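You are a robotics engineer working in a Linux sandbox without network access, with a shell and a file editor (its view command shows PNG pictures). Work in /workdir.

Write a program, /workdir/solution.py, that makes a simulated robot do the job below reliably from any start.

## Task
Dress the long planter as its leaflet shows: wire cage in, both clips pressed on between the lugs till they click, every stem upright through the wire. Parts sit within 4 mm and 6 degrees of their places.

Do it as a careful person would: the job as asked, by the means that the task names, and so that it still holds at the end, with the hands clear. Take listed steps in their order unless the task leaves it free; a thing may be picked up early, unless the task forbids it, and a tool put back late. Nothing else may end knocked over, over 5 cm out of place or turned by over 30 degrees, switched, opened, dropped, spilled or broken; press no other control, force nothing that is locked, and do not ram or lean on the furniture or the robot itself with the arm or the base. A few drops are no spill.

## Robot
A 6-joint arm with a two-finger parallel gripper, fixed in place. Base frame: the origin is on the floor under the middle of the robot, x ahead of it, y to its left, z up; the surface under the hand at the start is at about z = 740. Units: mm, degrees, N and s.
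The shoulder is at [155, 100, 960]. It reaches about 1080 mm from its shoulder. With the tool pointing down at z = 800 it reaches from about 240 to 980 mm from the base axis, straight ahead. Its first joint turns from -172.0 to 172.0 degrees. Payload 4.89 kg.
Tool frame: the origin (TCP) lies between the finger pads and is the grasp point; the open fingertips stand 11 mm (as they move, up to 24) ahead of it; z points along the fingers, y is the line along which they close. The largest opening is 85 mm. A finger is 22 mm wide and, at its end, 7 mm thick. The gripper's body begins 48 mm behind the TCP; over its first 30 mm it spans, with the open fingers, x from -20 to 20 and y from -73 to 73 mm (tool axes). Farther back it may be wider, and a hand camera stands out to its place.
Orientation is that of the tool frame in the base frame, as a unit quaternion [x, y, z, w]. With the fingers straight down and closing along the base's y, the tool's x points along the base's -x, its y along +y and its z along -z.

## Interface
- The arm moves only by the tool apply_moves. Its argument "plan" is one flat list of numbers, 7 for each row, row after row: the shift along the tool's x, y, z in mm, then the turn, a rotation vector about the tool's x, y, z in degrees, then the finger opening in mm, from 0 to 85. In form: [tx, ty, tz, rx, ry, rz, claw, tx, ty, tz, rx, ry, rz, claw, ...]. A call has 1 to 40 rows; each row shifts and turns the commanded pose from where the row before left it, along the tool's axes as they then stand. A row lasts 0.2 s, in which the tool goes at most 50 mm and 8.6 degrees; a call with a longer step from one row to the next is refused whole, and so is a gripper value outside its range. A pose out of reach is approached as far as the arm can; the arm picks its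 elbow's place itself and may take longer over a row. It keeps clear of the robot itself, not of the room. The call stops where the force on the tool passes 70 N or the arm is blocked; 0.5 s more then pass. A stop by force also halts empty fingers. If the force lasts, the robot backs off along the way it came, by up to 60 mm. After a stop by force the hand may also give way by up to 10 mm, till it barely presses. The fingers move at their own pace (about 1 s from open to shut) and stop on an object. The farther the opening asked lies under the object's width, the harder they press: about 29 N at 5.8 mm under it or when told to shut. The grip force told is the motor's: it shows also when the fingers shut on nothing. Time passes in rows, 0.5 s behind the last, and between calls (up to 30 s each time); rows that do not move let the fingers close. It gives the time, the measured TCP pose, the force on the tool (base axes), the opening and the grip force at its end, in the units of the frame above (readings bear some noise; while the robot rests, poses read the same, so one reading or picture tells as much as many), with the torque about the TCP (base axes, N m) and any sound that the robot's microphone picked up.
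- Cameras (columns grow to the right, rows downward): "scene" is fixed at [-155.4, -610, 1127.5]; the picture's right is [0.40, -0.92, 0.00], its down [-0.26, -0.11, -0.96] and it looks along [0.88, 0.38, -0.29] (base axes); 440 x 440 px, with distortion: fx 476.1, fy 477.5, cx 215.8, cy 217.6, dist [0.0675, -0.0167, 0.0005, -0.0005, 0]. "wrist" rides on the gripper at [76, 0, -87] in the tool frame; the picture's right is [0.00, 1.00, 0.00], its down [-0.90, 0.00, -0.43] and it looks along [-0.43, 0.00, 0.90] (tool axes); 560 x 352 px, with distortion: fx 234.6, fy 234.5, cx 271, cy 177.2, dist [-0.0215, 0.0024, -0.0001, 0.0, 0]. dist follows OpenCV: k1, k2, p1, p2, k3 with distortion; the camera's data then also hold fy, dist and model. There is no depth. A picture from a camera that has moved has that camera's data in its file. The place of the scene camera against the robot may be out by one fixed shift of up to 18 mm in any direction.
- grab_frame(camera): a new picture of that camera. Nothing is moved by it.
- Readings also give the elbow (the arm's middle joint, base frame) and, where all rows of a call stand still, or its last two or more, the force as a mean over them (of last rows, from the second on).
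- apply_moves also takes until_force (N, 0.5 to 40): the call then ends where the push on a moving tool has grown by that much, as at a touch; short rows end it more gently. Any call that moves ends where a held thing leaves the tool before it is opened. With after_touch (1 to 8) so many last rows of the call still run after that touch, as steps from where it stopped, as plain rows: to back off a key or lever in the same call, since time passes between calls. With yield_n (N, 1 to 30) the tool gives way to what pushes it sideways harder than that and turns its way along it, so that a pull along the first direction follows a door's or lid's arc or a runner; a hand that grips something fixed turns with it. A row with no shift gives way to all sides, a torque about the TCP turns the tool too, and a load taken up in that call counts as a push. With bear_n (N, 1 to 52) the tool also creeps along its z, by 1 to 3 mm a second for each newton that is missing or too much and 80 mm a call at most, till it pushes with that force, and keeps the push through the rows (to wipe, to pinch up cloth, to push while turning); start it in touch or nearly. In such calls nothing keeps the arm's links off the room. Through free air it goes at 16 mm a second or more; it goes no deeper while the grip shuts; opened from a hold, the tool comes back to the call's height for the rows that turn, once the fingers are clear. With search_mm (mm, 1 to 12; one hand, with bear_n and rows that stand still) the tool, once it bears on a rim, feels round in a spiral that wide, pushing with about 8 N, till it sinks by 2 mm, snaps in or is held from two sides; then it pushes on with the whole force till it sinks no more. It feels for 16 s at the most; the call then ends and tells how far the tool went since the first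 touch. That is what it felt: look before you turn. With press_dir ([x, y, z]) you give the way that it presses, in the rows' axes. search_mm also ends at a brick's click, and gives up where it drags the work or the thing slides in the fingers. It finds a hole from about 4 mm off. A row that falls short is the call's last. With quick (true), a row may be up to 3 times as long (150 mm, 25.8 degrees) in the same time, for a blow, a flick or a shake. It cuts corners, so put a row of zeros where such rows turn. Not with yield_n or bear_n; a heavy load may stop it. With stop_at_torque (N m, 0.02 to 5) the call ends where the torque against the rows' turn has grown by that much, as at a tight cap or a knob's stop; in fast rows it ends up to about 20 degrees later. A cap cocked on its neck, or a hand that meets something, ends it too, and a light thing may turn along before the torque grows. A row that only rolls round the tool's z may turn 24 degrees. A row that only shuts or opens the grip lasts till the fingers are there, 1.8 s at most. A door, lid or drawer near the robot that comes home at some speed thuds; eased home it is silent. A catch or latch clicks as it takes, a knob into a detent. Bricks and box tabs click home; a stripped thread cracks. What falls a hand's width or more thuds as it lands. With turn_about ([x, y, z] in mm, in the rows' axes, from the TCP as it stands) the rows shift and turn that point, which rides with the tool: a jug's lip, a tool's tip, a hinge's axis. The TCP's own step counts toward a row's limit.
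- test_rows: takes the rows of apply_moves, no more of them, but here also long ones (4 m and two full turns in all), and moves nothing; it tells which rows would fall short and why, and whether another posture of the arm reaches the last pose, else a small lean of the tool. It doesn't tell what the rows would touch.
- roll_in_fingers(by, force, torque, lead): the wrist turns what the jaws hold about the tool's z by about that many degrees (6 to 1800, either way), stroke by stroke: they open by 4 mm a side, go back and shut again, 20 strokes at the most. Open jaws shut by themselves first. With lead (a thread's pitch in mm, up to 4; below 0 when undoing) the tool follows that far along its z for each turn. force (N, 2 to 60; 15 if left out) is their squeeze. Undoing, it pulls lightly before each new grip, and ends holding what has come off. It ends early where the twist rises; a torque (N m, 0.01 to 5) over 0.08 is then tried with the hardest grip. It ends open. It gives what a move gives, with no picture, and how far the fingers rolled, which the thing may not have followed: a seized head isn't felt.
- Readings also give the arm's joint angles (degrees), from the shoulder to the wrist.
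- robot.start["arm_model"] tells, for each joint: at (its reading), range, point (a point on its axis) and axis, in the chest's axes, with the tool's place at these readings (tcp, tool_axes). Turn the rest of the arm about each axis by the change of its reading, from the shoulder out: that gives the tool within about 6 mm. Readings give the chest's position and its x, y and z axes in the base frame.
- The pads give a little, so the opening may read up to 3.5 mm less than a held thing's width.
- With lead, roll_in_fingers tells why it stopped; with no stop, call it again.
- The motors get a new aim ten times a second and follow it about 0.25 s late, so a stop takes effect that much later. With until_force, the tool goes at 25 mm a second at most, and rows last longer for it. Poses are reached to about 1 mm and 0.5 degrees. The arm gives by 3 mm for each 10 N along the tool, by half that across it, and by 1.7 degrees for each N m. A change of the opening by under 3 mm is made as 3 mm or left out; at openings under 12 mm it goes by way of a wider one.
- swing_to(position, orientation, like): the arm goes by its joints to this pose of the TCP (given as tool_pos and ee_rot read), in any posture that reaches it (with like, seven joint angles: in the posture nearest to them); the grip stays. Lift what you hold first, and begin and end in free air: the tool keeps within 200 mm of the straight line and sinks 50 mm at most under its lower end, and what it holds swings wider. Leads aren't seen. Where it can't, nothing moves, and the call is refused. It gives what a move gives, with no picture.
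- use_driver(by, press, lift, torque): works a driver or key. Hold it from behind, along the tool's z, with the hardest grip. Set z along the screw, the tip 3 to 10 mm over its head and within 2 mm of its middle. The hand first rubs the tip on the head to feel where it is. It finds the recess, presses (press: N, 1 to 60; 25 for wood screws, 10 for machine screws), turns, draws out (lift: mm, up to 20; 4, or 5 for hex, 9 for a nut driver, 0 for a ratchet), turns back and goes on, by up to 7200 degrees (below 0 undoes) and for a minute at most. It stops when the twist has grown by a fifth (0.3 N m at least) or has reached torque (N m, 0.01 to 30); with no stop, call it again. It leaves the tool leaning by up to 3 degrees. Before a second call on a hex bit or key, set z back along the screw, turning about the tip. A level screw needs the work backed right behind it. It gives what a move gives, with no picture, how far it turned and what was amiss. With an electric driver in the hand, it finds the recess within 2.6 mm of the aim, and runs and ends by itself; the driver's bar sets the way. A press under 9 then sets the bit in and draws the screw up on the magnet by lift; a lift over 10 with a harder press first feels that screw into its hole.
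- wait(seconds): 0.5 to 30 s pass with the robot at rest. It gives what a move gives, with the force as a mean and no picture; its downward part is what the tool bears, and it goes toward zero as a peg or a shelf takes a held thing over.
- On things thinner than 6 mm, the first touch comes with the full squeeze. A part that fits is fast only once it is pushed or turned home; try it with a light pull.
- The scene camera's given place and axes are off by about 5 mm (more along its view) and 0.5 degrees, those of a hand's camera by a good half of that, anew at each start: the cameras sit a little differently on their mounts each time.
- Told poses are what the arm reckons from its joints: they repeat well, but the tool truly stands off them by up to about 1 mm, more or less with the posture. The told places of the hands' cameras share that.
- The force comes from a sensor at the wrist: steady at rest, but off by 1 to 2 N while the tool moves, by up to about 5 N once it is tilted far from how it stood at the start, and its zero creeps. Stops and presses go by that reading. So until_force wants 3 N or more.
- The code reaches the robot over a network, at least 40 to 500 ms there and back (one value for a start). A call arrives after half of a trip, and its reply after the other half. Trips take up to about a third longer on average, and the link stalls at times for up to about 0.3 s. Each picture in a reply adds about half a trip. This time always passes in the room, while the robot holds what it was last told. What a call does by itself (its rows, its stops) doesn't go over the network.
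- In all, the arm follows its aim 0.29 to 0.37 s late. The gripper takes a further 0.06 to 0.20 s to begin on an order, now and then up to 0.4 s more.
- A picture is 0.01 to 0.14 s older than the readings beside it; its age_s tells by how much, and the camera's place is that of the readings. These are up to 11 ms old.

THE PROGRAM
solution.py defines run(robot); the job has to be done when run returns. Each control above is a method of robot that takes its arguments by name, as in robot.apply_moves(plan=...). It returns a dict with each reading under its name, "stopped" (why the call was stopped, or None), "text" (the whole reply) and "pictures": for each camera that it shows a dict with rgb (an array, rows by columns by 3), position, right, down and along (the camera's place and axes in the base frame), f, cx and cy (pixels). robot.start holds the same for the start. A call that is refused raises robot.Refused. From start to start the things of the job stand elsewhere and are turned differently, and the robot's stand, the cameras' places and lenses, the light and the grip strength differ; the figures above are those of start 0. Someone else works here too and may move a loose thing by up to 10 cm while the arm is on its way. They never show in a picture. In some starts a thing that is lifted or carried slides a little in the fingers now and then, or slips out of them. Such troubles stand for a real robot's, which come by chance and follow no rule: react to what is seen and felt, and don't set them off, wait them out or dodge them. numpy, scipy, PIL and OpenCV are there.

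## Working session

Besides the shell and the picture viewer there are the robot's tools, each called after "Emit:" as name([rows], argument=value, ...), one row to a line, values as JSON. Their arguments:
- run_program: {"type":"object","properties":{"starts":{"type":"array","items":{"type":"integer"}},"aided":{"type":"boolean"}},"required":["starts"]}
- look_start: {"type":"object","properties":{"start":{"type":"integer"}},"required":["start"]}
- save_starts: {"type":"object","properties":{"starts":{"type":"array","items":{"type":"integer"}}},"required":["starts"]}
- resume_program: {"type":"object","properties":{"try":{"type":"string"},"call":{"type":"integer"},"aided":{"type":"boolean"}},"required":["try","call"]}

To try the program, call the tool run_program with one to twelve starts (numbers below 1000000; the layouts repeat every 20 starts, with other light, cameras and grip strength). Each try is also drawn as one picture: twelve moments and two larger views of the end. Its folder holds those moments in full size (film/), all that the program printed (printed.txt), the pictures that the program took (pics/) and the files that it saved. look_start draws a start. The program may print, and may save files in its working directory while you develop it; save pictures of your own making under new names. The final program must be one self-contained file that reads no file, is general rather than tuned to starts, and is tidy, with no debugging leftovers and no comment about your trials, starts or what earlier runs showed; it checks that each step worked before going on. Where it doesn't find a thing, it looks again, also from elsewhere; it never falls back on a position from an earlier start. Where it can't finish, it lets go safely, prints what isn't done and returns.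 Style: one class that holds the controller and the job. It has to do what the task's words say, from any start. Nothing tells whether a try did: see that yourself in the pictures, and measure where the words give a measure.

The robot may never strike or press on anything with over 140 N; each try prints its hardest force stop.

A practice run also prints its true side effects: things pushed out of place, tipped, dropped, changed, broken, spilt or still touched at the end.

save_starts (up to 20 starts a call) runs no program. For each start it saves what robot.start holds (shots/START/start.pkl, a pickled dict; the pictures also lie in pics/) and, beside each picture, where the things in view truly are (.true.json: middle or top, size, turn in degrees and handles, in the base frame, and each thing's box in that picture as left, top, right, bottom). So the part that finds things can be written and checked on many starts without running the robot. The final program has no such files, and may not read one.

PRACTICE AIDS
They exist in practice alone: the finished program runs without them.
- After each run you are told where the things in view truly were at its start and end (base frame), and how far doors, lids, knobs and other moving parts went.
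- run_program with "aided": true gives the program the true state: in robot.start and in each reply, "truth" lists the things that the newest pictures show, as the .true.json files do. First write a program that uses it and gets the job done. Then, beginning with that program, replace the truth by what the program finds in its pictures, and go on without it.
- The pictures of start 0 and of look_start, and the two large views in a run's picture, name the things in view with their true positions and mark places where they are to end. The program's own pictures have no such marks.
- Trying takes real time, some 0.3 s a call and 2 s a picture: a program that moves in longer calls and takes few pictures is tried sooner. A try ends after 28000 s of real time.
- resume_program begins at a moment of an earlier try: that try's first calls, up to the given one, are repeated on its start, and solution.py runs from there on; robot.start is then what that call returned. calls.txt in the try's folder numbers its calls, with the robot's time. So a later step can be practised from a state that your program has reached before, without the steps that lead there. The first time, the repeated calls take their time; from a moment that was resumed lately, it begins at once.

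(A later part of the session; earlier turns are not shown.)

Emit:
run_program(starts=[64,65,66,67,68,69,70,71], aided=true)

```text
start 64: the program ran to its end; ended at 348 s after 143 calls; force stops 0; side effects: none; picture: runs/027_start64/film.png
truly, at the start (base frame, mm): long planter middle [641.0, -329.0, 783.0], turned -150.0 degrees; wire cage middle [518.0, -206.0, 790.0], turned -135.0 degrees; tall pink dahlia middle [754.0, -71.0, 845.0], turned -141.0 degrees; tall orange ranunculus middle [794.0, -122.0, 833.0], turned -141.0 degrees; tall orange ranunculus middle [418.0, -496.0, 833.0], turned -138.0 degrees; tall green sprig middle [836.0, -175.0, 845.0], turned -141.0 degrees; tall green sprig middle [464.0, -546.0, 845.0], turned -138.0 degrees; short white ranunculus middle [802.0, -226.0, 819.0], turned -141.0 degrees; short white ranunculus middle [522.0, -520.0, 819.0], turned -138.0 degrees; short white ranunculus middle [766.0, -181.0, 819.0], turned -141.0 degrees; short white ranunculus middle [483.0, -476.0, 819.0], turned -138.0 degrees; short red rose middle [729.0, -135.0, 813.0], turned -141.0 degrees; short red rose middle [444.0, -433.0, 813.0], turned -138.0 degrees; short red rose middle [693.0, -90.0, 813.0], turned -141.0 degrees; short red rose middle [405.0, -390.0, 813.0], turned -138.0 degrees; rim clip middle [651.0, -35.0, 756.0], turned -36.0 degrees
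truly, at the end (base frame, mm): long planter middle [641.0, -329.0, 783.0], turned -150.0 degrees; wire cage middle [641.0, -329.0, 796.0], turned -150.0 degrees; tall pink dahlia middle [755.0, -76.0, 845.0], turned -140.0 degrees; tall orange ranunculus middle [796.0, -125.0, 833.0], turned -140.0 degrees; tall orange ranunculus middle [418.0, -496.0, 833.0], turned -138.0 degrees; tall green sprig middle [839.0, -178.0, 845.0], turned -140.0 degrees; tall green sprig middle [464.0, -546.0, 845.0], turned -138.0 degrees; short white ranunculus middle [805.0, -230.0, 819.0], turned -140.0 degrees; short white ranunculus middle [522.0, -520.0, 819.0], turned -138.0 degrees; short white ranunculus middle [768.0, -185.0, 819.0], turned -140.0 degrees; short white ranunculus middle [483.0, -476.0, 819.0], turned -138.0 degrees; short red rose middle [731.0, -140.0, 813.0], turned -140.0 degrees; short red rose middle [444.0, -433.0, 813.0], turned -138.0 degrees; short red rose middle [695.0, -95.0, 813.0], turned -142.0 degrees; short red rose middle [405.0, -390.0, 813.0], turned -138.0 degrees; rim clip middle [512.0, -200.0, 747.0], turned 135.0 degrees
Not done: the second clip; finding the planter; all stems. 143 calls 348.1 cpu 62 real 488

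start 65: the program ran to its end; ended at 407 s after 190 calls; force stops 0; side effects: none; picture: runs/027_start65/film.png
truly, at the start (base frame, mm): long planter middle [614.0, -308.0, 783.0], turned -137.0 degrees; wire cage middle [518.0, -206.0, 790.0], turned -135.0 degrees; tall pink dahlia middle [724.0, -77.0, 845.0], turned -134.0 degrees; tall orange ranunculus middle [770.0, -121.0, 833.0], turned -134.0 degrees; tall orange ranunculus middle [435.0, -487.0, 833.0], turned -143.0 degrees; tall green sprig middle [819.0, -169.0, 845.0], turned -134.0 degrees; tall green sprig middle [476.0, -541.0, 845.0], turned -143.0 degrees; short white ranunculus middle [792.0, -224.0, 819.0], turned -134.0 degrees; short white ranunculus middle [536.0, -519.0, 819.0], turned -143.0 degrees; short white ranunculus middle [750.0, -184.0, 819.0], turned -134.0 degrees; short white ranunculus middle [501.0, -473.0, 819.0], turned -143.0 degrees; short red rose middle [708.0, -143.0, 813.0], turned -134.0 degrees; short red rose middle [466.0, -426.0, 813.0], turned -143.0 degrees; short red rose middle [666.0, -103.0, 813.0], turned -134.0 degrees; short red rose middle [431.0, -380.0, 813.0], turned -143.0 degrees; rim clip middle [646.0, -18.0, 756.0], turned -38.0 degrees
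truly, at the end (base frame, mm): long planter middle [614.0, -308.0, 783.0], turned -137.0 degrees; wire cage middle [614.0, -307.0, 796.0], turned -137.0 degrees; tall pink dahlia middle [724.0, -77.0, 845.0], turned -134.0 degrees; tall orange ranunculus middle [770.0, -121.0, 833.0], turned -134.0 degrees; tall orange ranunculus middle [435.0, -487.0, 833.0], turned -143.0 degrees; tall green sprig middle [819.0, -169.0, 845.0], turned -134.0 degrees; tall green sprig middle [476.0, -541.0, 845.0], turned -143.0 degrees; short white ranunculus middle [792.0, -224.0, 819.0], turned -134.0 degrees; short white ranunculus middle [536.0, -519.0, 819.0], turned -143.0 degrees; short white ranunculus middle [750.0, -184.0, 819.0], turned -134.0 degrees; short white ranunculus middle [501.0, -473.0, 819.0], turned -143.0 degrees; short red rose middle [708.0, -143.0, 813.0], turned -134.0 degrees; short red rose middle [466.0, -426.0, 813.0], turned -143.0 degrees; short red rose middle [666.0, -103.0, 813.0], turned -134.0 degrees; short red rose middle [431.0, -380.0, 813.0], turned -143.0 degrees; rim clip middle [645.0, -240.0, 830.0], turned -135.0 degrees
CAP 190 calls 406.8 cpu 92 real 591

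start 66: the program ran to its end; ended at 453 s after 190 calls; force stops 0; side effects: none; picture: runs/027_start66/film.png
truly, at the start (base frame, mm): long planter middle [651.0, -316.0, 783.0], turned -128.0 degrees; wire cage middle [511.0, -190.0, 790.0], turned -133.0 degrees; tall pink dahlia middle [739.0, -48.0, 845.0], turned -135.0 degrees; tall orange ranunculus middle [785.0, -94.0, 833.0], turned -135.0 degrees; tall orange ranunculus middle [452.0, -493.0, 833.0], turned -145.0 degrees; tall green sprig middle [833.0, -142.0, 845.0], turned -135.0 degrees; tall green sprig middle [490.0, -549.0, 845.0], turned -145.0 degrees; short white ranunculus middle [805.0, -197.0, 819.0], turned -135.0 degrees; short white ranunculus middle [551.0, -530.0, 819.0], turned -145.0 degrees; short white ranunculus middle [764.0, -156.0, 819.0], turned -135.0 degrees; short white ranunculus middle [518.0, -482.0, 819.0], turned -145.0 degrees; short red rose middle [722.0, -115.0, 813.0], turned -135.0 degrees; short red rose middle [485.0, -434.0, 813.0], turned -145.0 degrees; short red rose middle [681.0, -74.0, 813.0], turned -135.0 degrees; short red rose middle [452.0, -386.0, 813.0], turned -145.0 degrees; rim clip middle [655.0, -29.0, 756.0], turned -42.0 degrees
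truly, at the end (base frame, mm): long planter middle [651.0, -316.0, 783.0], turned -128.0 degrees; wire cage middle [652.0, -315.0, 796.0], turned -128.0 degrees; tall pink dahlia middle [739.0, -43.0, 845.0], turned -135.0 degrees; tall orange ranunculus middle [788.0, -92.0, 833.0], turned -135.0 degrees; tall orange ranunculus middle [452.0, -493.0, 833.0], turned -145.0 degrees; tall green sprig middle [830.0, -138.0, 846.0], turned -135.0 degrees; tall green sprig middle [490.0, -549.0, 845.0], turned -145.0 degrees; short white ranunculus middle [803.0, -194.0, 819.0], turned -135.0 degrees; short white ranunculus middle [551.0, -530.0, 819.0], turned -145.0 degrees; short white ranunculus middle [763.0, -153.0, 819.0], turned -135.0 degrees; short white ranunculus middle [518.0, -482.0, 819.0], turned -145.0 degrees; short red rose middle [722.0, -111.0, 813.0], turned -135.0 degrees; short red rose middle [485.0, -434.0, 813.0], turned -145.0 degrees; short red rose middle [682.0, -69.0, 813.0], turned -135.0 degrees; short red rose middle [452.0, -386.0, 813.0], turned -145.0 degrees; rim clip middle [716.0, -234.0, 832.0], turned 51.0 degrees
CAP 190 calls 452.2 cpu 91 real 619

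start 67: the program ran to its end; ended at 349 s after 159 calls; force stops 0; side effects: fp clip0 on the floor; picture: runs/027_start67/film.png
truly, at the start (base frame, mm): long planter middle [650.0, -313.0, 783.0], turned -135.0 degrees; wire cage middle [522.0, -208.0, 790.0], turned -134.0 degrees; tall pink dahlia middle [744.0, -56.0, 845.0], turned -139.0 degrees; tall orange ranunculus middle [786.0, -105.0, 833.0], turned -139.0 degrees; tall orange ranunculus middle [475.0, -496.0, 833.0], turned -141.0 degrees; tall green sprig middle [830.0, -157.0, 845.0], turned -139.0 degrees; tall green sprig middle [518.0, -549.0, 845.0], turned -141.0 degrees; short white ranunculus middle [797.0, -209.0, 819.0], turned -139.0 degrees; short white ranunculus middle [577.0, -526.0, 819.0], turned -141.0 degrees; short white ranunculus middle [760.0, -165.0, 819.0], turned -139.0 degrees; short white ranunculus middle [541.0, -481.0, 819.0], turned -141.0 degrees; short red rose middle [722.0, -121.0, 813.0], turned -139.0 degrees; short red rose middle [504.0, -435.0, 813.0], turned -141.0 degrees; short red rose middle [684.0, -77.0, 813.0], turned -139.0 degrees; short red rose middle [468.0, -390.0, 813.0], turned -141.0 degrees; rim clip middle [640.0, -1.0, 756.0], turned -52.0 degrees
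truly, at the end (base frame, mm): long planter middle [650.0, -313.0, 783.0], turned -135.0 degrees; wire cage middle [650.0, -312.0, 796.0], turned -135.0 degrees; tall pink dahlia middle [744.0, -56.0, 845.0], turned -139.0 degrees; tall orange ranunculus middle [786.0, -105.0, 833.0], turned -139.0 degrees; tall orange ranunculus middle [475.0, -496.0, 833.0], turned -141.0 degrees; tall green sprig middle [830.0, -157.0, 845.0], turned -139.0 degrees; tall green sprig middle [518.0, -549.0, 845.0], turned -141.0 degrees; short white ranunculus middle [797.0, -209.0, 819.0], turned -139.0 degrees; short white ranunculus middle [577.0, -526.0, 819.0], turned -141.0 degrees; short white ranunculus middle [760.0, -165.0, 819.0], turned -139.0 degrees; short white ranunculus middle [541.0, -481.0, 819.0], turned -141.0 degrees; short red rose middle [722.0, -121.0, 813.0], turned -139.0 degrees; short red rose middle [504.0, -435.0, 813.0], turned -141.0 degrees; short red rose middle [684.0, -77.0, 813.0], turned -139.0 degrees; short red rose middle [468.0, -390.0, 813.0], turned -141.0 degrees; rim clip middle [575.0, -386.0, 831.0], turned -135.0 degrees
Not done: the second clip; finding the planter; all stems. 159 calls 349.3 cpu 85 real 512

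start 68: the program ran to its end; ended at 405 s after 190 calls; force stops 0; side effects: none; picture: runs/027_start68/film.png
truly, at the start (base frame, mm): long planter middle [628.0, -322.0, 783.0], turned -125.0 degrees; wire cage middle [527.0, -202.0, 790.0], turned -133.0 degrees; tall pink dahlia middle [738.0, -46.0, 845.0], turned -142.0 degrees; tall orange ranunculus middle [778.0, -96.0, 833.0], turned -142.0 degrees; tall orange ranunculus middle [419.0, -496.0, 833.0], turned -138.0 degrees; tall green sprig middle [820.0, -150.0, 845.0], turned -142.0 degrees; tall green sprig middle [465.0, -547.0, 845.0], turned -138.0 degrees; short white ranunculus middle [785.0, -201.0, 819.0], turned -142.0 degrees; short white ranunculus middle [523.0, -520.0, 819.0], turned -138.0 degrees; short white ranunculus middle [749.0, -155.0, 819.0], turned -142.0 degrees; short white ranunculus middle [483.0, -477.0, 819.0], turned -138.0 degrees; short red rose middle [713.0, -110.0, 813.0], turned -142.0 degrees; short red rose middle [444.0, -434.0, 813.0], turned -138.0 degrees; short red rose middle [677.0, -64.0, 813.0], turned -142.0 degrees; short red rose middle [405.0, -391.0, 813.0], turned -138.0 degrees; rim clip middle [650.0, -23.0, 756.0], turned -42.0 degrees
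truly, at the end (base frame, mm): long planter middle [628.0, -322.0, 783.0], turned -125.0 degrees; wire cage middle [628.0, -321.0, 796.0], turned -125.0 degrees; tall pink dahlia middle [739.0, -46.0, 845.0], turned -142.0 degrees; tall orange ranunculus middle [778.0, -96.0, 833.0], turned -142.0 degrees; tall orange ranunculus middle [419.0, -496.0, 833.0], turned -138.0 degrees; tall green sprig middle [820.0, -150.0, 845.0], turned -142.0 degrees; tall green sprig middle [465.0, -547.0, 845.0], turned -138.0 degrees; short white ranunculus middle [786.0, -201.0, 819.0], turned -142.0 degrees; short white ranunculus middle [523.0, -520.0, 819.0], turned -138.0 degrees; short white ranunculus middle [750.0, -156.0, 819.0], turned -142.0 degrees; short white ranunculus middle [483.0, -477.0, 819.0], turned -138.0 degrees; short red rose middle [714.0, -110.0, 813.0], turned -142.0 degrees; short red rose middle [444.0, -434.0, 813.0], turned -138.0 degrees; short red rose middle [680.0, -63.0, 813.0], turned -139.0 degrees; short red rose middle [405.0, -391.0, 813.0], turned -138.0 degrees; rim clip middle [567.0, -408.0, 831.0], turned -126.0 degrees
CAP 190 calls 405.3 cpu 99 real 594

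start 69: the program ran to its end; ended at 418 s after 190 calls; force stops 0; side effects: none; picture: runs/027_start69/film.png
truly, at the start (base frame, mm): long planter middle [660.0, -334.0, 783.0], turned -146.0 degrees; wire cage middle [505.0, -198.0, 790.0], turned -136.0 degrees; tall pink dahlia middle [724.0, -43.0, 845.0], turned -131.0 degrees; tall orange ranunculus middle [772.0, -85.0, 833.0], turned -131.0 degrees; tall orange ranunculus middle [418.0, -491.0, 833.0], turned -136.0 degrees; tall green sprig middle [824.0, -129.0, 845.0], turned -131.0 degrees; tall green sprig middle [465.0, -540.0, 845.0], turned -136.0 degrees; short white ranunculus middle [800.0, -186.0, 819.0], turned -131.0 degrees; short white ranunculus middle [522.0, -511.0, 819.0], turned -136.0 degrees; short white ranunculus middle [756.0, -149.0, 819.0], turned -131.0 degrees; short white ranunculus middle [482.0, -470.0, 819.0], turned -136.0 degrees; short red rose middle [712.0, -111.0, 813.0], turned -131.0 degrees; short red rose middle [441.0, -428.0, 813.0], turned -136.0 degrees; short red rose middle [668.0, -73.0, 813.0], turned -131.0 degrees; short red rose middle [401.0, -386.0, 813.0], turned -136.0 degrees; rim clip middle [634.0, -22.0, 756.0], turned -44.0 degrees
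truly, at the end (base frame, mm): long planter middle [660.0, -334.0, 783.0], turned -146.0 degrees; wire cage middle [660.0, -334.0, 796.0], turned -146.0 degrees; tall pink dahlia middle [724.0, -43.0, 845.0], turned -131.0 degrees; tall orange ranunculus middle [772.0, -85.0, 833.0], turned -131.0 degrees; tall orange ranunculus middle [418.0, -491.0, 833.0], turned -136.0 degrees; tall green sprig middle [824.0, -129.0, 845.0], turned -131.0 degrees; tall green sprig middle [465.0, -540.0, 845.0], turned -136.0 degrees; short white ranunculus middle [800.0, -186.0, 819.0], turned -131.0 degrees; short white ranunculus middle [522.0, -511.0, 819.0], turned -136.0 degrees; short white ranunculus middle [756.0, -149.0, 819.0], turned -131.0 degrees; short white ranunculus middle [482.0, -470.0, 819.0], turned -136.0 degrees; short red rose middle [712.0, -111.0, 813.0], turned -131.0 degrees; short red rose middle [441.0, -428.0, 813.0], turned -136.0 degrees; short red rose middle [668.0, -73.0, 813.0], turned -131.0 degrees; short red rose middle [401.0, -386.0, 813.0], turned -136.0 degrees; rim clip middle [747.0, -275.0, 832.0], turned 34.0 degrees
CAP 190 calls 417.8 cpu 86 real 575

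start 70: the program ran to its end; ended at 444 s after 190 calls; force stops 0; side effects: none; picture: runs/027_start70/film.png
truly, at the start (base frame, mm): long planter middle [652.0, -313.0, 783.0], turned -137.0 degrees; wire cage middle [515.0, -197.0, 790.0], turned -136.0 degrees; tall pink dahlia middle [728.0, -37.0, 845.0], turned -132.0 degrees; tall orange ranunculus middle [776.0, -80.0, 833.0], turned -132.0 degrees; tall orange ranunculus middle [443.0, -468.0, 833.0], turned -134.0 degrees; tall green sprig middle [826.0, -126.0, 845.0], turned -132.0 degrees; tall green sprig middle [492.0, -515.0, 845.0], turned -134.0 degrees; short white ranunculus middle [800.0, -183.0, 819.0], turned -132.0 degrees; short white ranunculus middle [547.0, -485.0, 819.0], turned -134.0 degrees; short white ranunculus middle [757.0, -144.0, 819.0], turned -132.0 degrees; short white ranunculus middle [506.0, -444.0, 819.0], turned -134.0 degrees; short red rose middle [714.0, -104.0, 813.0], turned -132.0 degrees; short red rose middle [464.0, -404.0, 813.0], turned -134.0 degrees; short red rose middle [671.0, -65.0, 813.0], turned -132.0 degrees; short red rose middle [422.0, -363.0, 813.0], turned -134.0 degrees; rim clip middle [639.0, -15.0, 756.0], turned -40.0 degrees
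truly, at the end (base frame, mm): long planter middle [652.0, -313.0, 783.0], turned -137.0 degrees; wire cage middle [652.0, -313.0, 796.0], turned -137.0 degrees; tall pink dahlia middle [728.0, -37.0, 845.0], turned -132.0 degrees; tall orange ranunculus middle [776.0, -80.0, 833.0], turned -132.0 degrees; tall orange ranunculus middle [443.0, -468.0, 833.0], turned -134.0 degrees; tall green sprig middle [826.0, -126.0, 845.0], turned -132.0 degrees; tall green sprig middle [492.0, -515.0, 845.0], turned -134.0 degrees; short white ranunculus middle [800.0, -183.0, 819.0], turned -132.0 degrees; short white ranunculus middle [547.0, -485.0, 819.0], turned -134.0 degrees; short white ranunculus middle [757.0, -144.0, 819.0], turned -132.0 degrees; short white ranunculus middle [506.0, -444.0, 819.0], turned -134.0 degrees; short red rose middle [714.0, -104.0, 813.0], turned -132.0 degrees; short red rose middle [464.0, -404.0, 813.0], turned -134.0 degrees; short red rose middle [671.0, -65.0, 813.0], turned -132.0 degrees; short red rose middle [422.0, -363.0, 813.0], turned -134.0 degrees; rim clip middle [728.0, -241.0, 832.0], turned 43.0 degrees
CAP 190 calls 443.4 cpu 94 real 607

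start 71: the program ran to its end; ended at 361 s after 165 calls; force stops 0; side effects: none; picture: runs/027_start71/film.png
truly, at the start (base frame, mm): long planter middle [620.0, -329.0, 783.0], turned -135.0 degrees; wire cage middle [516.0, -191.0, 790.0], turned -135.0 degrees; tall pink dahlia middle [749.0, -122.0, 845.0], turned -132.0 degrees; tall orange ranunculus middle [796.0, -165.0, 833.0], turned -132.0 degrees; tall orange ranunculus middle [424.0, -477.0, 833.0], turned -130.0 degrees; tall green sprig middle [847.0, -211.0, 845.0], turned -132.0 degrees; tall green sprig middle [476.0, -521.0, 845.0], turned -130.0 degrees; short white ranunculus middle [821.0, -267.0, 819.0], turned -132.0 degrees; short white ranunculus middle [530.0, -486.0, 819.0], turned -130.0 degrees; short white ranunculus middle [778.0, -228.0, 819.0], turned -132.0 degrees; short white ranunculus middle [485.0, -449.0, 819.0], turned -130.0 degrees; short red rose middle [735.0, -189.0, 813.0], turned -132.0 degrees; short red rose middle [441.0, -411.0, 813.0], turned -130.0 degrees; short red rose middle [692.0, -150.0, 813.0], turned -132.0 degrees; short red rose middle [396.0, -374.0, 813.0], turned -130.0 degrees; rim clip middle [647.0, -32.0, 756.0], turned -70.0 degrees
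truly, at the end (base frame, mm): long planter middle [620.0, -330.0, 783.0], turned -135.0 degrees; wire cage middle [622.0, -329.0, 796.0], turned -135.0 degrees; tall pink dahlia middle [749.0, -122.0, 845.0], turned -132.0 degrees; tall orange ranunculus middle [796.0, -165.0, 833.0], turned -132.0 degrees; tall orange ranunculus middle [424.0, -477.0, 833.0], turned -130.0 degrees; tall green sprig middle [847.0, -211.0, 845.0], turned -132.0 degrees; tall green sprig middle [476.0, -521.0, 845.0], turned -130.0 degrees; short white ranunculus middle [821.0, -267.0, 819.0], turned -132.0 degrees; short white ranunculus middle [530.0, -486.0, 819.0], turned -130.0 degrees; short white ranunculus middle [778.0, -228.0, 819.0], turned -132.0 degrees; short white ranunculus middle [485.0, -449.0, 819.0], turned -130.0 degrees; short red rose middle [735.0, -189.0, 813.0], turned -132.0 degrees; short red rose middle [441.0, -411.0, 813.0], turned -130.0 degrees; short red rose middle [692.0, -150.0, 813.0], turned -132.0 degrees; short red rose middle [396.0, -374.0, 813.0], turned -130.0 degrees; rim clip middle [694.0, -255.0, 832.0], turned 45.0 degrees
Not done: the second clip; finding the planter; all stems. 165 calls 361.1 cpu 70 real 490
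```

```bash
cd /workdir; ls; wc -l src/*; cat build.sh; cat dev/wrap.py; cat dev/drop.py
```

```text
__pycache__
build.sh
dev
pics
runs
shots
solution.py
src
src_024
src_025
start0
v
  228 src/10_head.py
  198 src/20_arm.py
  119 src/30_camera.py
  109 src/40_parts.py
  220 src/50_stems.py
  101 src/55_stray.py
  115 src/60_plan.py
  205 src/70_fit.py
  226 src/80_plant.py
   63 src/90_run.py
 1584 total
cd /workdir; cat src/*.py > solution.py; [ "$1" = final ] || cat dev/wrap.py >> solution.py; [ "$1" = drop ] && cat dev/drop.py >> solution.py; python3 -m py_compile solution.py


import pickle, sys, traceback, time
CAP = 190
class Enough(BaseException): pass
class Spy:
    def __init__(s, robot):
        s.r = robot; s.start = robot.start; s.Refused = robot.Refused; s.log = []; s.job = None; s.t0 = time.time()
    def __getattr__(s, name):
        def call(**k):
            if len(s.log) >= CAP or time.time() - s.t0 > 2700: raise Enough()
            d = getattr(s.r, name)(**k)
            f = sys._getframe(1); names = []
            while f and f.f_code.co_name != 'run': names.append(f.f_code.co_name); f = f.f_back
            e = {x: d.get(x) for x in ('stopped', 'time_s', 'tool_pos', 'ee_rot', 'force', 'wrist_torque', 'finger_gap', 'truth')}
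            e.update(n=len(s.log) + 1, call=name, where='<'.join(names), heard=[x for x in d['text'].split('\n') if 'heard' in x], opts={a: b for a, b in k.items() if a != 'plan'}, real=time.time() - s.t0)
            j = s.job
            if j: e['state'] = pickle.dumps({k: getattr(j, k) for k in 'mount_error planter cage spare stems stands clipped tool aim gap opening held astray'.split()})
            s.log.append(e)
            return d
        return call
def run(robot):
    import builtins, io
    np.set_printoptions(suppress=True, precision=1, linewidth=200)
    spy = Spy(robot); job = PlanterDresser(spy); spy.job = job
    out = io.StringIO(); globals()['print'] = lambda *a, **k: builtins.print(*a, **k, file=out)
    try: job.run()
    except Enough: print('CAP')
    except Exception: print(traceback.format_exc()[-700:])
    finally:
        pickle.dump(spy.log, open('log.pkl', 'wb')); open('out.txt', 'w').write(out.getvalue())
        builtins.print(out.getvalue().strip().split('\n')[-1][-200:], len(spy.log), 'calls', job.reply['time_s'], 'cpu %.0f real %.0f' % (time.process_time(), time.time() - spy.t0))

class PlanterDresser(PlanterDresser):
    done = ()
    def attempt(self, goals, pace, **options):
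        if not hasattr(self, 'rng'): self.rng = np.random.default_rng(int(self.robot.start['pictures']['wrist']['rgb'].sum()))
        if self.held and 20 < self.gap < 40 and sys._getframe(2).f_code.co_name == 'ferry' and sys._getframe(3).f_code.co_name == 'set_clip' and len(self.clipped) not in self.done:
            self.done += (len(self.clipped),)
            lengths = np.cumsum([distance(a, b) for a, b in zip([self.tool, *goals], goals)])
            at = self.rng.uniform(40, 300) if not self.clipped else min(lengths[-1] - self.rng.uniform(-60, 120), lengths[-1] - 0.1)
            k = int(np.searchsorted(lengths, at))
            a = ([self.tool, *goals])[k]; part = 1 - (lengths[k] - at) / max(distance(a, goals[k]), 1e-6)
            super().attempt([*goals[:k], shifted(a, (goals[k] - a)[:3, 3] * part)], pace)
            if not self.clipped:
                t = pose(self.tool[:3, 3] + UP * 8, turn(UP * self.rng.uniform(-50, 50)) @ self.tool[:3, :3] @ turn((0, 55, 0)))
                super().attempt([t], pace)
            print('\nDROP at %d/%d' % (at, lengths[-1]), carry(inv(BENCH), (self.tool @ self.held.hold)[:3, 3]).round(), end=' ')
            self.opening = self.gap + 10
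            self.absorb(self.robot.apply_moves(plan=[0.0] * 6 + [self.opening]))
            self.absorb(self.robot.wait(seconds=1.0))
            self.opening, self.gap = 0, 0
            return 'forced drop'
        return super().attempt(goals, pace, **options)
    def take_stem(self, *a): raise Enough()
```

```bash
cd /workdir; cat src/70_fit.py src/90_run.py
```

```text
    # ------------------------------------------------------------------ the cage and the clips

    def sightings(self, name):
        """Likely places of a part on the bench, from one overview after another."""
        part = OUTLINES[name]
        for overview in self.overviews():
            for score, frame in self.search_outline(overview, part.layer, part.half, BENCH_Z + part.top, part.contrast, 4):
                if score > part.rough and (name != "clip" or not self.over_planter(frame[:3, 3])):
                    yield facing_away(frame)

    def find(self, name, match, expected=None):
        """Looks for a part where it is expected, then all over the bench. Gives its pose and a view from close by."""
        for frame in itertools.chain([] if expected is None else [expected], self.sightings(name)):
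            view = self.look(carry(frame, UP * OUTLINES[name].top), BENCH_HEADING, 0)
            fitted, score = self.fit_flat(match, [view], frame, 8, 3)
            print("find", name, "%.2f %.1f" % (score, distance(fitted, frame)))  # debug
            if score > OUTLINES[name].sure:
                return fitted, view
        raise RuntimeError(f"the {name} is not to be found")

    def learn_camera(self):
        """Calibrates the camera on the cage."""
        for cage in self.sightings("cage"):
            views = [self.look(carry(cage, UP * CAGE_DECKS[1]), BENCH_HEADING + roll, slant, 250)
                     for roll, slant in ((0, 0), (0, -20), (-90, 10), (0, 40), (90, 10))]
            cage = self.calibrate(views, cage)
            if min(self.cage_match([view], cage, 0.7) for view in views) > OUTLINES["cage"].sure:
                self.spare = cage
                return
            self.mount_error = np.eye(4)
        raise RuntimeError("the cage is not to be found")

    def locate_planter(self):
        """Finds the planter anew, and with it all that is in it."""
        before = self.planter
        self.planter, view = self.find("planter", self.planter_match, before)
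        if self.cage is not None:
            moved = self.planter @ inv(before)
            self.cage = self.fit_flat(self.cage_match, [view], moved @ self.cage, 4, 1.5)[0]
            for stem in self.stems:
                stem.pose = moved @ stem.pose if stem.cell else stem.pose

    def cage_in_place(self, views):
        """Whether the pictures show the cage where it was in the planter. Refines its pose."""
        cage, score = self.fit_flat(self.cage_match, views, self.cage)
        there = score > 0.12 and distance(cage, self.cage) < 3 and self.planter_match(views, self.planter, 1.2) > 0.25
        print("[%.2f %.1f %.2f]" % (score, distance(cage, self.cage), self.planter_match(views, self.planter, 1.2)), end=" ")  # debug
        if there:
            shift = inv(self.cage) @ cage
            self.cage = self.cage @ flat(*shift[:3, 3] * 0.6, bearing(shift[:3, 0]) * 0.6)
        return there

    def pick_up(self, name, frame, tool, width, match=None):
        """Takes a part with the tool at this pose. With `match`, a last look has to show it still there."""
        self.opening = width + 18
        self.travel(shifted(tool, UP * 80))
        if match and match([self.snap()], frame, 1.2) < OUTLINES[name].sure:
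            raise RuntimeError(f"the {name} has moved")
        if self.feel([tool], 20, 6):
            raise RuntimeError(f"something is in the way of the {name}")
        hold = inv(self.tool) @ frame
        hold[1, 3] = 0.0
        self.grip(0)
        if abs(self.gap - width) > 4:
            raise RuntimeError(f"the fingers missed the {name}")
        edges = [line for z in (0, OUTLINES[name].top) for line in rectangle(OUTLINES[name].half, z)]
        self.held = SimpleNamespace(hold=hold, points=along_lines(edges, 7)[0], home=frame)

    def bring(self, frame):
        """The tool's pose that brings the held thing to this one."""
        return frame @ inv(self.held.hold)

    def height_over(self, frame):
        return (inv(frame) @ self.tool @ self.held.hold)[2, 3]

    def let_go(self):
        self.grip(min(self.gap + 15, 85))
        self.move(self.tool @ pose(-UP * 25), pace=15)
        self.move(shifted(self.tool, UP * 55))

    def gauge_cage(self, view):
        """Finds how the cage hangs in the fingers."""
        grip = pose(UP * HANDLE_TOP)
        start = self.tool @ self.held.hold @ grip

        def match(step, blur):
            return self.cage_match([view], start @ nudge(step) @ inv(grip), blur)

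        def refined(step):
            for blur in (1.5, 0.7):
                step = step + self.climb(lambda s: 100 * match(step + s, blur), (1, 1, 1, 0.5, 0.5, 0.5))
            return step

        trials = itertools.product([0], (-4, 0, 4), range(0, -10, -2), range(-10, 11, 2), (-4, 0, 4), [0])
        starts = np.array([np.zeros(6), *sorted(trials, key=lambda trial: match(trial, 1.5))[-6:]])
        step = max(map(refined, starts), key=lambda step: match(step, 0.7))
        print("cage hold", step, "%.2f" % match(step, 0.7))  # debug
        if match(step, 0.7) < 0.35 or np.abs(step[3:]).max() > 10:
            raise RuntimeError("the cage hangs askew")
        self.held.hold = inv(self.tool) @ start @ nudge(step) @ inv(grip)

    def set_cage(self):
        """Sets the cage in the middle of the planter. Its place on the bench serves as a free spot from then on."""
        self.locate_planter()
        self.spare = self.find("cage", self.cage_match)[0]
        self.pick_up("cage", self.spare, self.spare @ pointing_down(UP * CAGE_GRIP, 90), CAGE_WIDTH, self.cage_match)
        seat = self.planter @ pose(UP * PLANTER_FLOOR)
        self.ferry(shifted(self.tool, UP * CARRY_LIFT), self.bring(shifted(seat, UP * (PLANTER_RIM + 22))))
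        for _ in range(2):
            view = self.snap()
            planter, score = self.fit_flat(self.planter_match, [view], self.planter)
            print("planter %.2f %.1f" % (score, distance(planter, self.planter)))  # debug
            if score < 0.35 or distance(planter, self.planter) > 2.5:
                raise RuntimeError("the planter has moved")
            self.gauge_cage(view)
            self.move(self.bring(shifted(seat, UP * (PLANTER_RIM + 4))), pace=15)
            if not self.feel([self.bring(shifted(seat, UP * 5))], 4, 4):
                self.feel([self.bring(shifted(seat, -UP * 3))], 1, 4)
            print("cage z %.1f" % self.height_over(seat))  # debug
            if self.height_over(seat) < 3.5:
                break
            self.move(self.bring(shifted(seat, UP * (PLANTER_RIM + 22))), pace=15)
        else:
            raise RuntimeError("the cage does not go in")
        self.let_go()
        self.cage = seat
        self.locate_planter()
        if self.cage_match([self.snap()], self.cage, 0.7) < 0.12:
            raise RuntimeError("the cage does not sit in the planter")
        print("cage", (inv(self.planter) @ self.cage)[:3, 3])  # debug

    def clip_tool(self, clip, grasp):
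        """The tool's pose for holding a clip by its block, lengthwise."""
        pitch, height, depth = grasp
        return clip @ pointing_down(UP * height, 90, pitch) @ pose(-UP * (self.fingertip(CLIP_WIDTH) - depth))

    def clip_worth(self, clip, grasp):
        """How well the hand can get at a clip this way: by its room, and by how little the wrist has to turn."""
        tool = shifted(self.clip_tool(clip, grasp), UP * 7)
        room = self.clearance(tool, self.hand_points(round(CLIP_WIDTH) + 18), self.obstacles())
        return min(room, 10) - abs(self.roll_of(tool)) / 100 - 99 * (not self.in_reach(tool))

    def right_clip(self, fallen):
        """Stands a fallen clip up on the free spot. If the hand has no room for that, it only lays it there."""
        options = []
        for grasp, flip, yaw in itertools.product(FALLEN_CLIP_GRASPS, (0, 180), range(0, 360, 90)):
            clip, spot = fallen @ flat(0, 0, 0, flip), self.spare @ flat(0, -15, 0, yaw)
            home = spot @ ON_ITS_SIDE @ flat(0, 0, 0, flip) if grasp[0] == 90 else spot
            worths = self.clip_worth(clip, grasp), self.clip_worth(home, grasp)
            options.append((min(*worths, 6) + 0.1 * sum(worths) - 3 * (grasp[0] == 90), clip, grasp, home))
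        worth, clip, grasp, home = max(options, key=lambda option: option[0])
        print("right clip", grasp, "%.1f" % worth, [int(self.roll_of(self.clip_tool(c, grasp))) for c in (clip, home)])  # debug
        if worth < -3:
            raise RuntimeError("there is no room for the hand at the fallen clip")
        self.pick_up("clip", clip, self.clip_tool(clip, grasp), CLIP_WIDTH)
        self.held.home = home
        self.put_down()

    def take_clip(self):
        """Takes a clip from the side that leaves the hand more room. One that has fallen over is stood up first."""
        def scores(views, frame, blur):
            return [self.clip_match(views, frame, blur), self.fallen_clip_match(views, frame, blur),
                    self.fallen_clip_match(views, frame @ flat(0, 0, 0, 180), blur)]

        for _ in range(3):
            frame, view = self.find("clip", lambda *arguments: max(scores(*arguments)))
            ends, state = (frame, frame @ flat(0, 0, 0, 180)), np.argmax(scores([view], frame, 0.7))
            if state == 0:
                clip = max(ends, key=lambda end: self.clip_worth(end, CLIP_GRASP))
                return self.pick_up("clip", clip, self.clip_tool(clip, CLIP_GRASP), CLIP_WIDTH, self.clip_match)
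            self.right_clip(ends[state - 1] @ ON_ITS_SIDE)
        raise RuntimeError("the clip does not stay upright")

    def set_clip(self, side):
        """Feels a clip in between its lugs and presses it home."""
        self.locate_planter()
        self.take_clip()
        seat = self.planter @ flat(side * CLIP_X, 0, CLIP_SEAT, -90 * side)
        to_free_spot = BENCH[:3, 1] * (BENCH[:3, 1] @ (self.spare - self.tool)[:3, 3])
        lifted = shifted(self.tool, UP * CARRY_LIFT)
        self.ferry(lifted, shifted(lifted, to_free_spot), self.bring(shifted(seat, UP * 30)))
        if not self.cage_in_place([self.snap()]):
            raise RuntimeError("the planter has moved")
        clicks = self.clicks
        for x, y in sorted(itertools.product((0, 1.2, -1.2, 2.4, -2.4), repeat=2), key=np.linalg.norm)[:21]:
            self.move(self.bring(seat @ pose((x, y, 16))), pace=10)
            self.feel([self.bring(seat @ pose((x, y, -3)))], 1, 4)
            print("(%g,%g) %.1f" % (x, y, self.height_over(seat)), end=" ")  # debug
            if self.height_over(seat) < 7.5:
                break
        else:
            raise RuntimeError("the clip does not go in between the lugs")
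        for force in (28, 40):
            if self.clicks == clicks:
                self.feel([shifted(self.tool, -UP * 20)], 1, force)
                print("pressed", self.clicks - clicks, "%.1f" % self.height_over(seat), np.array(self.reply["force"]))  # debug
        # A clip that resists a light pull is home, though its click was not heard.
        pressed = self.tool
        if self.clicks == clicks:
            if not self.feel([shifted(pressed, UP * 20)], 1, 3):
                raise RuntimeError("the clip does not click")
            self.move(pressed, pace=2)
        self.let_go()
        self.clipped.append(side)

    # ------------------------------------------------------------------ the job

    def put_down(self):
        """Frees the hand: a part goes back to where it was taken, and a stem is laid on the free spot."""
        if self.held and self.gap > 2:
            home = self.held.home
            self.ferry(shifted(self.tool, UP * CARRY_LIFT), self.bring(shifted(home, UP * 20)))
            self.feel([self.bring(shifted(home, -UP * 5))], 1.5, 3)
            if self.astray:
                self.astray.pose = home
        if self.opening == 0:
            self.let_go()

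    def persist(self, name, step, *arguments):
        """Tries a step till it has worked, a few times at most. Tells whether it has."""
        for _ in range(6):
            try:
                return step(*arguments) is not False
            except (RuntimeError, self.robot.Refused) as trouble:
                print(f"{name}: {trouble}")
            try:
                self.put_down()
            except (RuntimeError, self.robot.Refused):
                self.grip(self.gap + 15)
        return False

    def places(self):
        """The kinds and cells in the leaflet's order, from the end nearer to the easel, while there is most room."""
        side = np.sign(heading(BENCH_HEADING) @ self.planter[:3, 0]) or 1.0
        return [(kind, (side * x + 0.0, y)) for kind, cells in LEAFLET for x, y in cells]

    def take_stock(self):
        self.survey_stems()
        self.note_stands()

    def dress(self):
        """Goes through the leaflet, then over the stems again till none has had to be touched. Gives what is not done."""
        steps = [("finding the cage", self.learn_camera), ("setting the cage in", self.set_cage),
                 ("finding the stems", self.take_stock),
                 ("the first clip", lambda: self.set_clip(1)), ("the second clip", lambda: self.set_clip(-1)),
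                 ("finding the planter", self.locate_planter)]
        for index, (name, step) in enumerate(steps):
            if not self.persist(name, step):
                return [name for name, _ in steps[index:]] + ["all stems"]
        for share in (0.85, 0.97, 0.97):
            reaches, undone = self.reaches, []
            for kind, cell in self.places():
                name = f"the {kind} stem at {cell[0]:g}, {cell[1]:g}"
                if self.reply["time_s"] > PATIENCE or not self.persist(name, self.plant, kind, cell, share):
                    undone.append(name)
            if self.reaches == reaches:
                break
        return undone

    def run(self):
        undone = self.dress()
        self.persist("clearing the hand", lambda: self.move(shifted(self.raised(self.tool), UP * 50)))
        print(f"Not done: {'; '.join(undone)}." if undone else "The planter is dressed.")


def run(robot):
    PlanterDresser(robot).run()
```

```bash
cd /workdir; for s in 64 65 66 67 68 69 70 71; do echo "=== $s"; sed -n '/DROP/,$p' runs/027_start$s/out.txt | cut -c1-220 | head -40; done
```

```text
=== 64
DROP at 116/545 [446. 382. 784.] the first clip: the arm was stopped: forced drop
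find planter 0.75 0.4
find clip 0.62 3.9
[0.58 0.4 0.81] (0,0) 1.1 pressed 1 0.0 [-2.9  3.1  2.6]
find planter 0.73 0.3
find clip 0.63 2.3
right clip (90, 30.0, 4.0) 5.0 [-16, 0]
find clip 0.53 0.7
right clip (60, 28.0, 0.3) 5.8 [0, 0]
the second clip: something is in the way of the clip
find planter 0.74 0.3
find clip 0.55 0.8
right clip (60, 28.0, 0.3) 5.8 [0, 0]
the second clip: something is in the way of the clip
find planter 0.74 0.2
find clip 0.53 0.5
right clip (60, 28.0, 0.3) 5.8 [0, 0]
the second clip: something is in the way of the clip
find planter 0.74 0.1
find clip 0.56 0.6
right clip (60, 28.0, 0.3) 5.8 [0, 0]
the second clip: something is in the way of the clip
find planter 0.74 0.3
find clip 0.52 0.9
right clip (60, 28.0, 0.3) 5.8 [0, 0]
the second clip: something is in the way of the clip
find planter 0.73 0.2
find clip 0.55 1.1
right clip (60, 28.0, 0.3) 5.8 [0, 0]
the second clip: something is in the way of the clip
Not done: the second clip; finding the planter; all stems.
=== 65
DROP at 235/570 [439. 246. 783.] the first clip: the arm was stopped: forced drop
find planter 0.66 0.2
find clip 0.57 2.9
[0.47 1.0 0.69] (0,0) 1.2 pressed 1 -1.6 [0.6 0.2 3.4]
find planter 0.67 0.2
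find clip 0.33 9.4
find clip 0.46 0.6
right clip (60, 28.0, 0.3) 6.0 [59, 0]
the second clip: the arm fell short of a pose
find planter 0.67 0.1
find clip 0.59 2.2

DROP at 288/339 [635. 309. 870.] the second clip: the arm was stopped: forced drop
find planter 0.68 0.7
find clip 0.38 6.6
find clip 0.21 9.1
find clip 0.33 8.4
find clip 0.36 7.7
find clip 0.16 8.6
find clip 0.11 30.4
find clip 0.04 9.8
find clip 0.33 3.8
find clip 0.14 33.4
find clip 0.21 25.4
find clip 0.18 4.5
find clip 0.31 13.6
the second clip: the clip is not to be found
find planter 0.69 0.1
find clip 0.35 6.5
find clip 0.19 5.3
find clip 0.33 8.7
find clip 0.17 8.4
find clip 0.38 6.0
find clip 0.12 32.0
find clip 0.31 9.3
find clip 0.34 4.0
find clip 0.07 11.0
find clip 0.05 9.8
find clip 0.16 6.5
find clip 0.34 14.1
=== 66
DROP at 41/581 [447. 452. 803.] the first clip: the arm was stopped: forced drop
find planter 0.75 0.2
find clip 0.62 3.9
[0.53 0.6 0.71] (0,0) 12.6 (0,1.2) 1.2 pressed 1 -0.1 [-1.2  0.7  3.1]
find planter 0.75 0.3
find clip 0.61 1.5
right clip (-45, 24.5, -2.8) 7.9 [24, 1]
find clip 0.66 2.4

DROP at 378/379 [672. 344. 844.] the second clip: the arm was stopped: forced drop
find planter 0.70 0.4
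find clip 0.08 8.1
find clip 0.05 12.8
find clip 0.05 4.4
find clip 0.07 8.4
find clip 0.09 10.9
find clip 0.32 2.7
find clip 0.38 7.1
find clip 0.07 11.4
find clip 0.33 6.6
the second clip: the clip is not to be found
find planter 0.70 0.4
find clip 0.05 13.7
find clip 0.06 9.0
find clip 0.04 4.9
find clip 0.06 10.2
find clip 0.29 3.1
find clip 0.33 2.8
find clip 0.34 4.0
find clip 0.07 11.8
find clip 0.06 5.2
find clip 0.32 8.1
the second clip: the clip is not to be found
find planter 0.70 0.4
find clip 0.04 12.1
find clip 0.07 8.9
CAP
=== 67
DROP at 231/597 [415. 286. 784.] the first clip: the arm was stopped: forced drop
find planter 0.79 0.1
find clip 0.68 5.0
[0.53 1.3 0.70] (0,0) 9.8 (0,1.2) 0.8 pressed 1 -1.1 [-1.4  2.6  3.1]
find planter 0.77 0.3
find clip 0.38 10.8
find clip 0.18 14.5
find clip 0.42 14.2
find clip 0.19 12.7
find clip 0.09 16.0
find clip 0.36 12.3
find clip 0.08 9.8
find clip 0.21 8.4
find clip 0.20 3.7
find clip 0.36 10.6
find clip 0.23 16.3
find clip 0.15 9.9
the second clip: the clip is not to be found
find planter 0.77 0.4
find clip 0.43 10.0
the second clip: the clip has moved
find planter 0.76 0.3
find clip 0.42 11.6
the second clip: the clip has moved
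find planter 0.77 0.2
find clip 0.43 10.6
the second clip: the clip has moved
find planter 0.76 0.3
find clip 0.43 11.5
the second clip: the clip has moved
find planter 0.78 0.2
find clip 0.43 11.5
the second clip: the clip has moved
Not done: the second clip; finding the planter; all stems.
=== 68
DROP at 469/548 [613. 297. 859.] the second clip: the arm was stopped: forced drop
find planter 0.72 0.3
find clip 0.35 11.3
find clip 0.20 11.6
find clip 0.09 13.6
find clip 0.36 6.9
find clip 0.37 4.4
find clip 0.06 8.4
find clip 0.39 2.6
find clip 0.14 10.1
the second clip: the clip is not to be found
find planter 0.74 0.2
find clip 0.08 14.5
find clip 0.37 9.5
find clip 0.06 4.2
find clip 0.37 2.8
find clip 0.38 2.1
the second clip: the clip is not to be found
find planter 0.73 0.4
find clip 0.36 7.0
find clip 0.37 2.3
find clip 0.07 8.9
find clip 0.14 11.8
the second clip: the clip is not to be found
find planter 0.73 0.3
find clip 0.36 4.0
find clip 0.08 12.6
find clip 0.36 8.1
find clip 0.06 4.9
find clip 0.37 2.9
find clip 0.39 2.2
find clip 0.14 12.2
the second clip: the clip is not to be found
find planter 0.74 0.2
CAP
=== 69
DROP at 140/577 [432. 364. 783.] the first clip: the arm was stopped: forced drop
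find planter 0.72 0.0
find clip 0.59 4.1
[0.49 0.8 0.70] (0,0) 1.2 pressed 1 -0.5 [ 0.5  0.7 -0.2]
find planter 0.70 0.5
find clip 0.59 2.3
right clip (45, 24.5, -2.8) 7.9 [-62, 0]
find clip 0.62 2.1

DROP at 410/410 [723. 332. 845.] the second clip: the arm was stopped: forced drop
find planter 0.64 0.5
find clip 0.30 4.5
find clip 0.15 5.0
find clip 0.32 9.4
find clip 0.33 9.0
find clip 0.32 1.1
find clip 0.03 17.6
find clip 0.33 2.0
find clip 0.13 6.2
the second clip: the clip is not to be found
find planter 0.65 0.2
find clip 0.31 5.9
find clip 0.21 10.6
find clip 0.06 11.0
the second clip: the arm fell short of a pose
find planter 0.64 0.1
find clip 0.32 2.5
find clip 0.21 18.7
find clip 0.30 7.8
find clip 0.32 2.7
find clip 0.03 18.0
find clip 0.13 8.1
find clip 0.09 6.7
the second clip: the clip is not to be found
find planter 0.66 0.1
find clip 0.31 5.1
find clip 0.23 22.0
find clip 0.32 1.3
find clip 0.03 18.2
CAP
=== 70
DROP at 232/581 [425. 267. 782.] the first clip: the arm was stopped: forced drop
find planter 0.77 0.1
find clip 0.68 2.5
[0.58 0.7 0.68] (0,0) 10.4 (0,1.2) 1.5 pressed 1 0.4 [-0.2  0.5  2.8]
find planter 0.75 0.2
find clip 0.62 3.3
right clip (45, 24.5, -2.8) 7.9 [45, 0]
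find clip 0.66 1.0

DROP at 382/382 [685. 345. 845.] the second clip: the arm was stopped: forced drop
find planter 0.69 0.1
find clip 0.40 5.7
find clip 0.19 14.1
find clip 0.15 22.9
find clip 0.08 7.2
find clip 0.40 8.4
find clip 0.05 6.2
find clip 0.05 13.3
find clip 0.14 8.2
find clip 0.12 8.6
find clip 0.12 15.3
the second clip: the clip is not to be found
find planter 0.70 0.1
find clip 0.41 9.5
find clip 0.26 17.5
find clip 0.21 9.9
find clip 0.04 11.0
find clip 0.41 10.3
find clip 0.12 37.8
find clip 0.29 10.6
find clip 0.18 9.3
find clip 0.10 13.8
the second clip: the clip is not to be found
find planter 0.71 0.2
find clip 0.40 3.8
find clip 0.29 24.1
find clip 0.24 19.7
find clip 0.09 10.8
find clip 0.40 9.1
find clip 0.33 18.7
=== 71
DROP at 168/576 [447. 341. 783.] the first clip: the arm was stopped: forced drop
find planter 0.76 0.1
find clip 0.66 3.8
[0.58 0.2 0.82] (0,0) 4.1 pressed 1 -0.5 [-2.9  4.5  3.7]
find planter 0.74 0.4
find clip 0.68 1.2
right clip (45, 24.5, -2.8) 7.7 [-36, 0]
find clip 0.66 1.6

DROP at 352/353 [672. 312. 845.] the second clip: the arm was stopped: forced drop
find planter 0.70 0.4
find clip 0.11 6.1
the second clip: the arm fell short of a pose
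find planter 0.70 0.1
find clip 0.12 11.1
the second clip: the arm fell short of a pose
find planter 0.69 0.2
find clip 0.09 8.3
the second clip: the arm fell short of a pose
find planter 0.70 0.5
find clip 0.11 12.0
the second clip: the arm fell short of a pose
find planter 0.70 0.3
find clip 0.02 9.3
the second clip: the arm fell short of a pose
clearing the hand: the arm fell short of a pose
clearing the hand: the arm fell short of a pose
clearing the hand: the arm fell short of a pose
Not done: the second clip; finding the planter; all stems.
```

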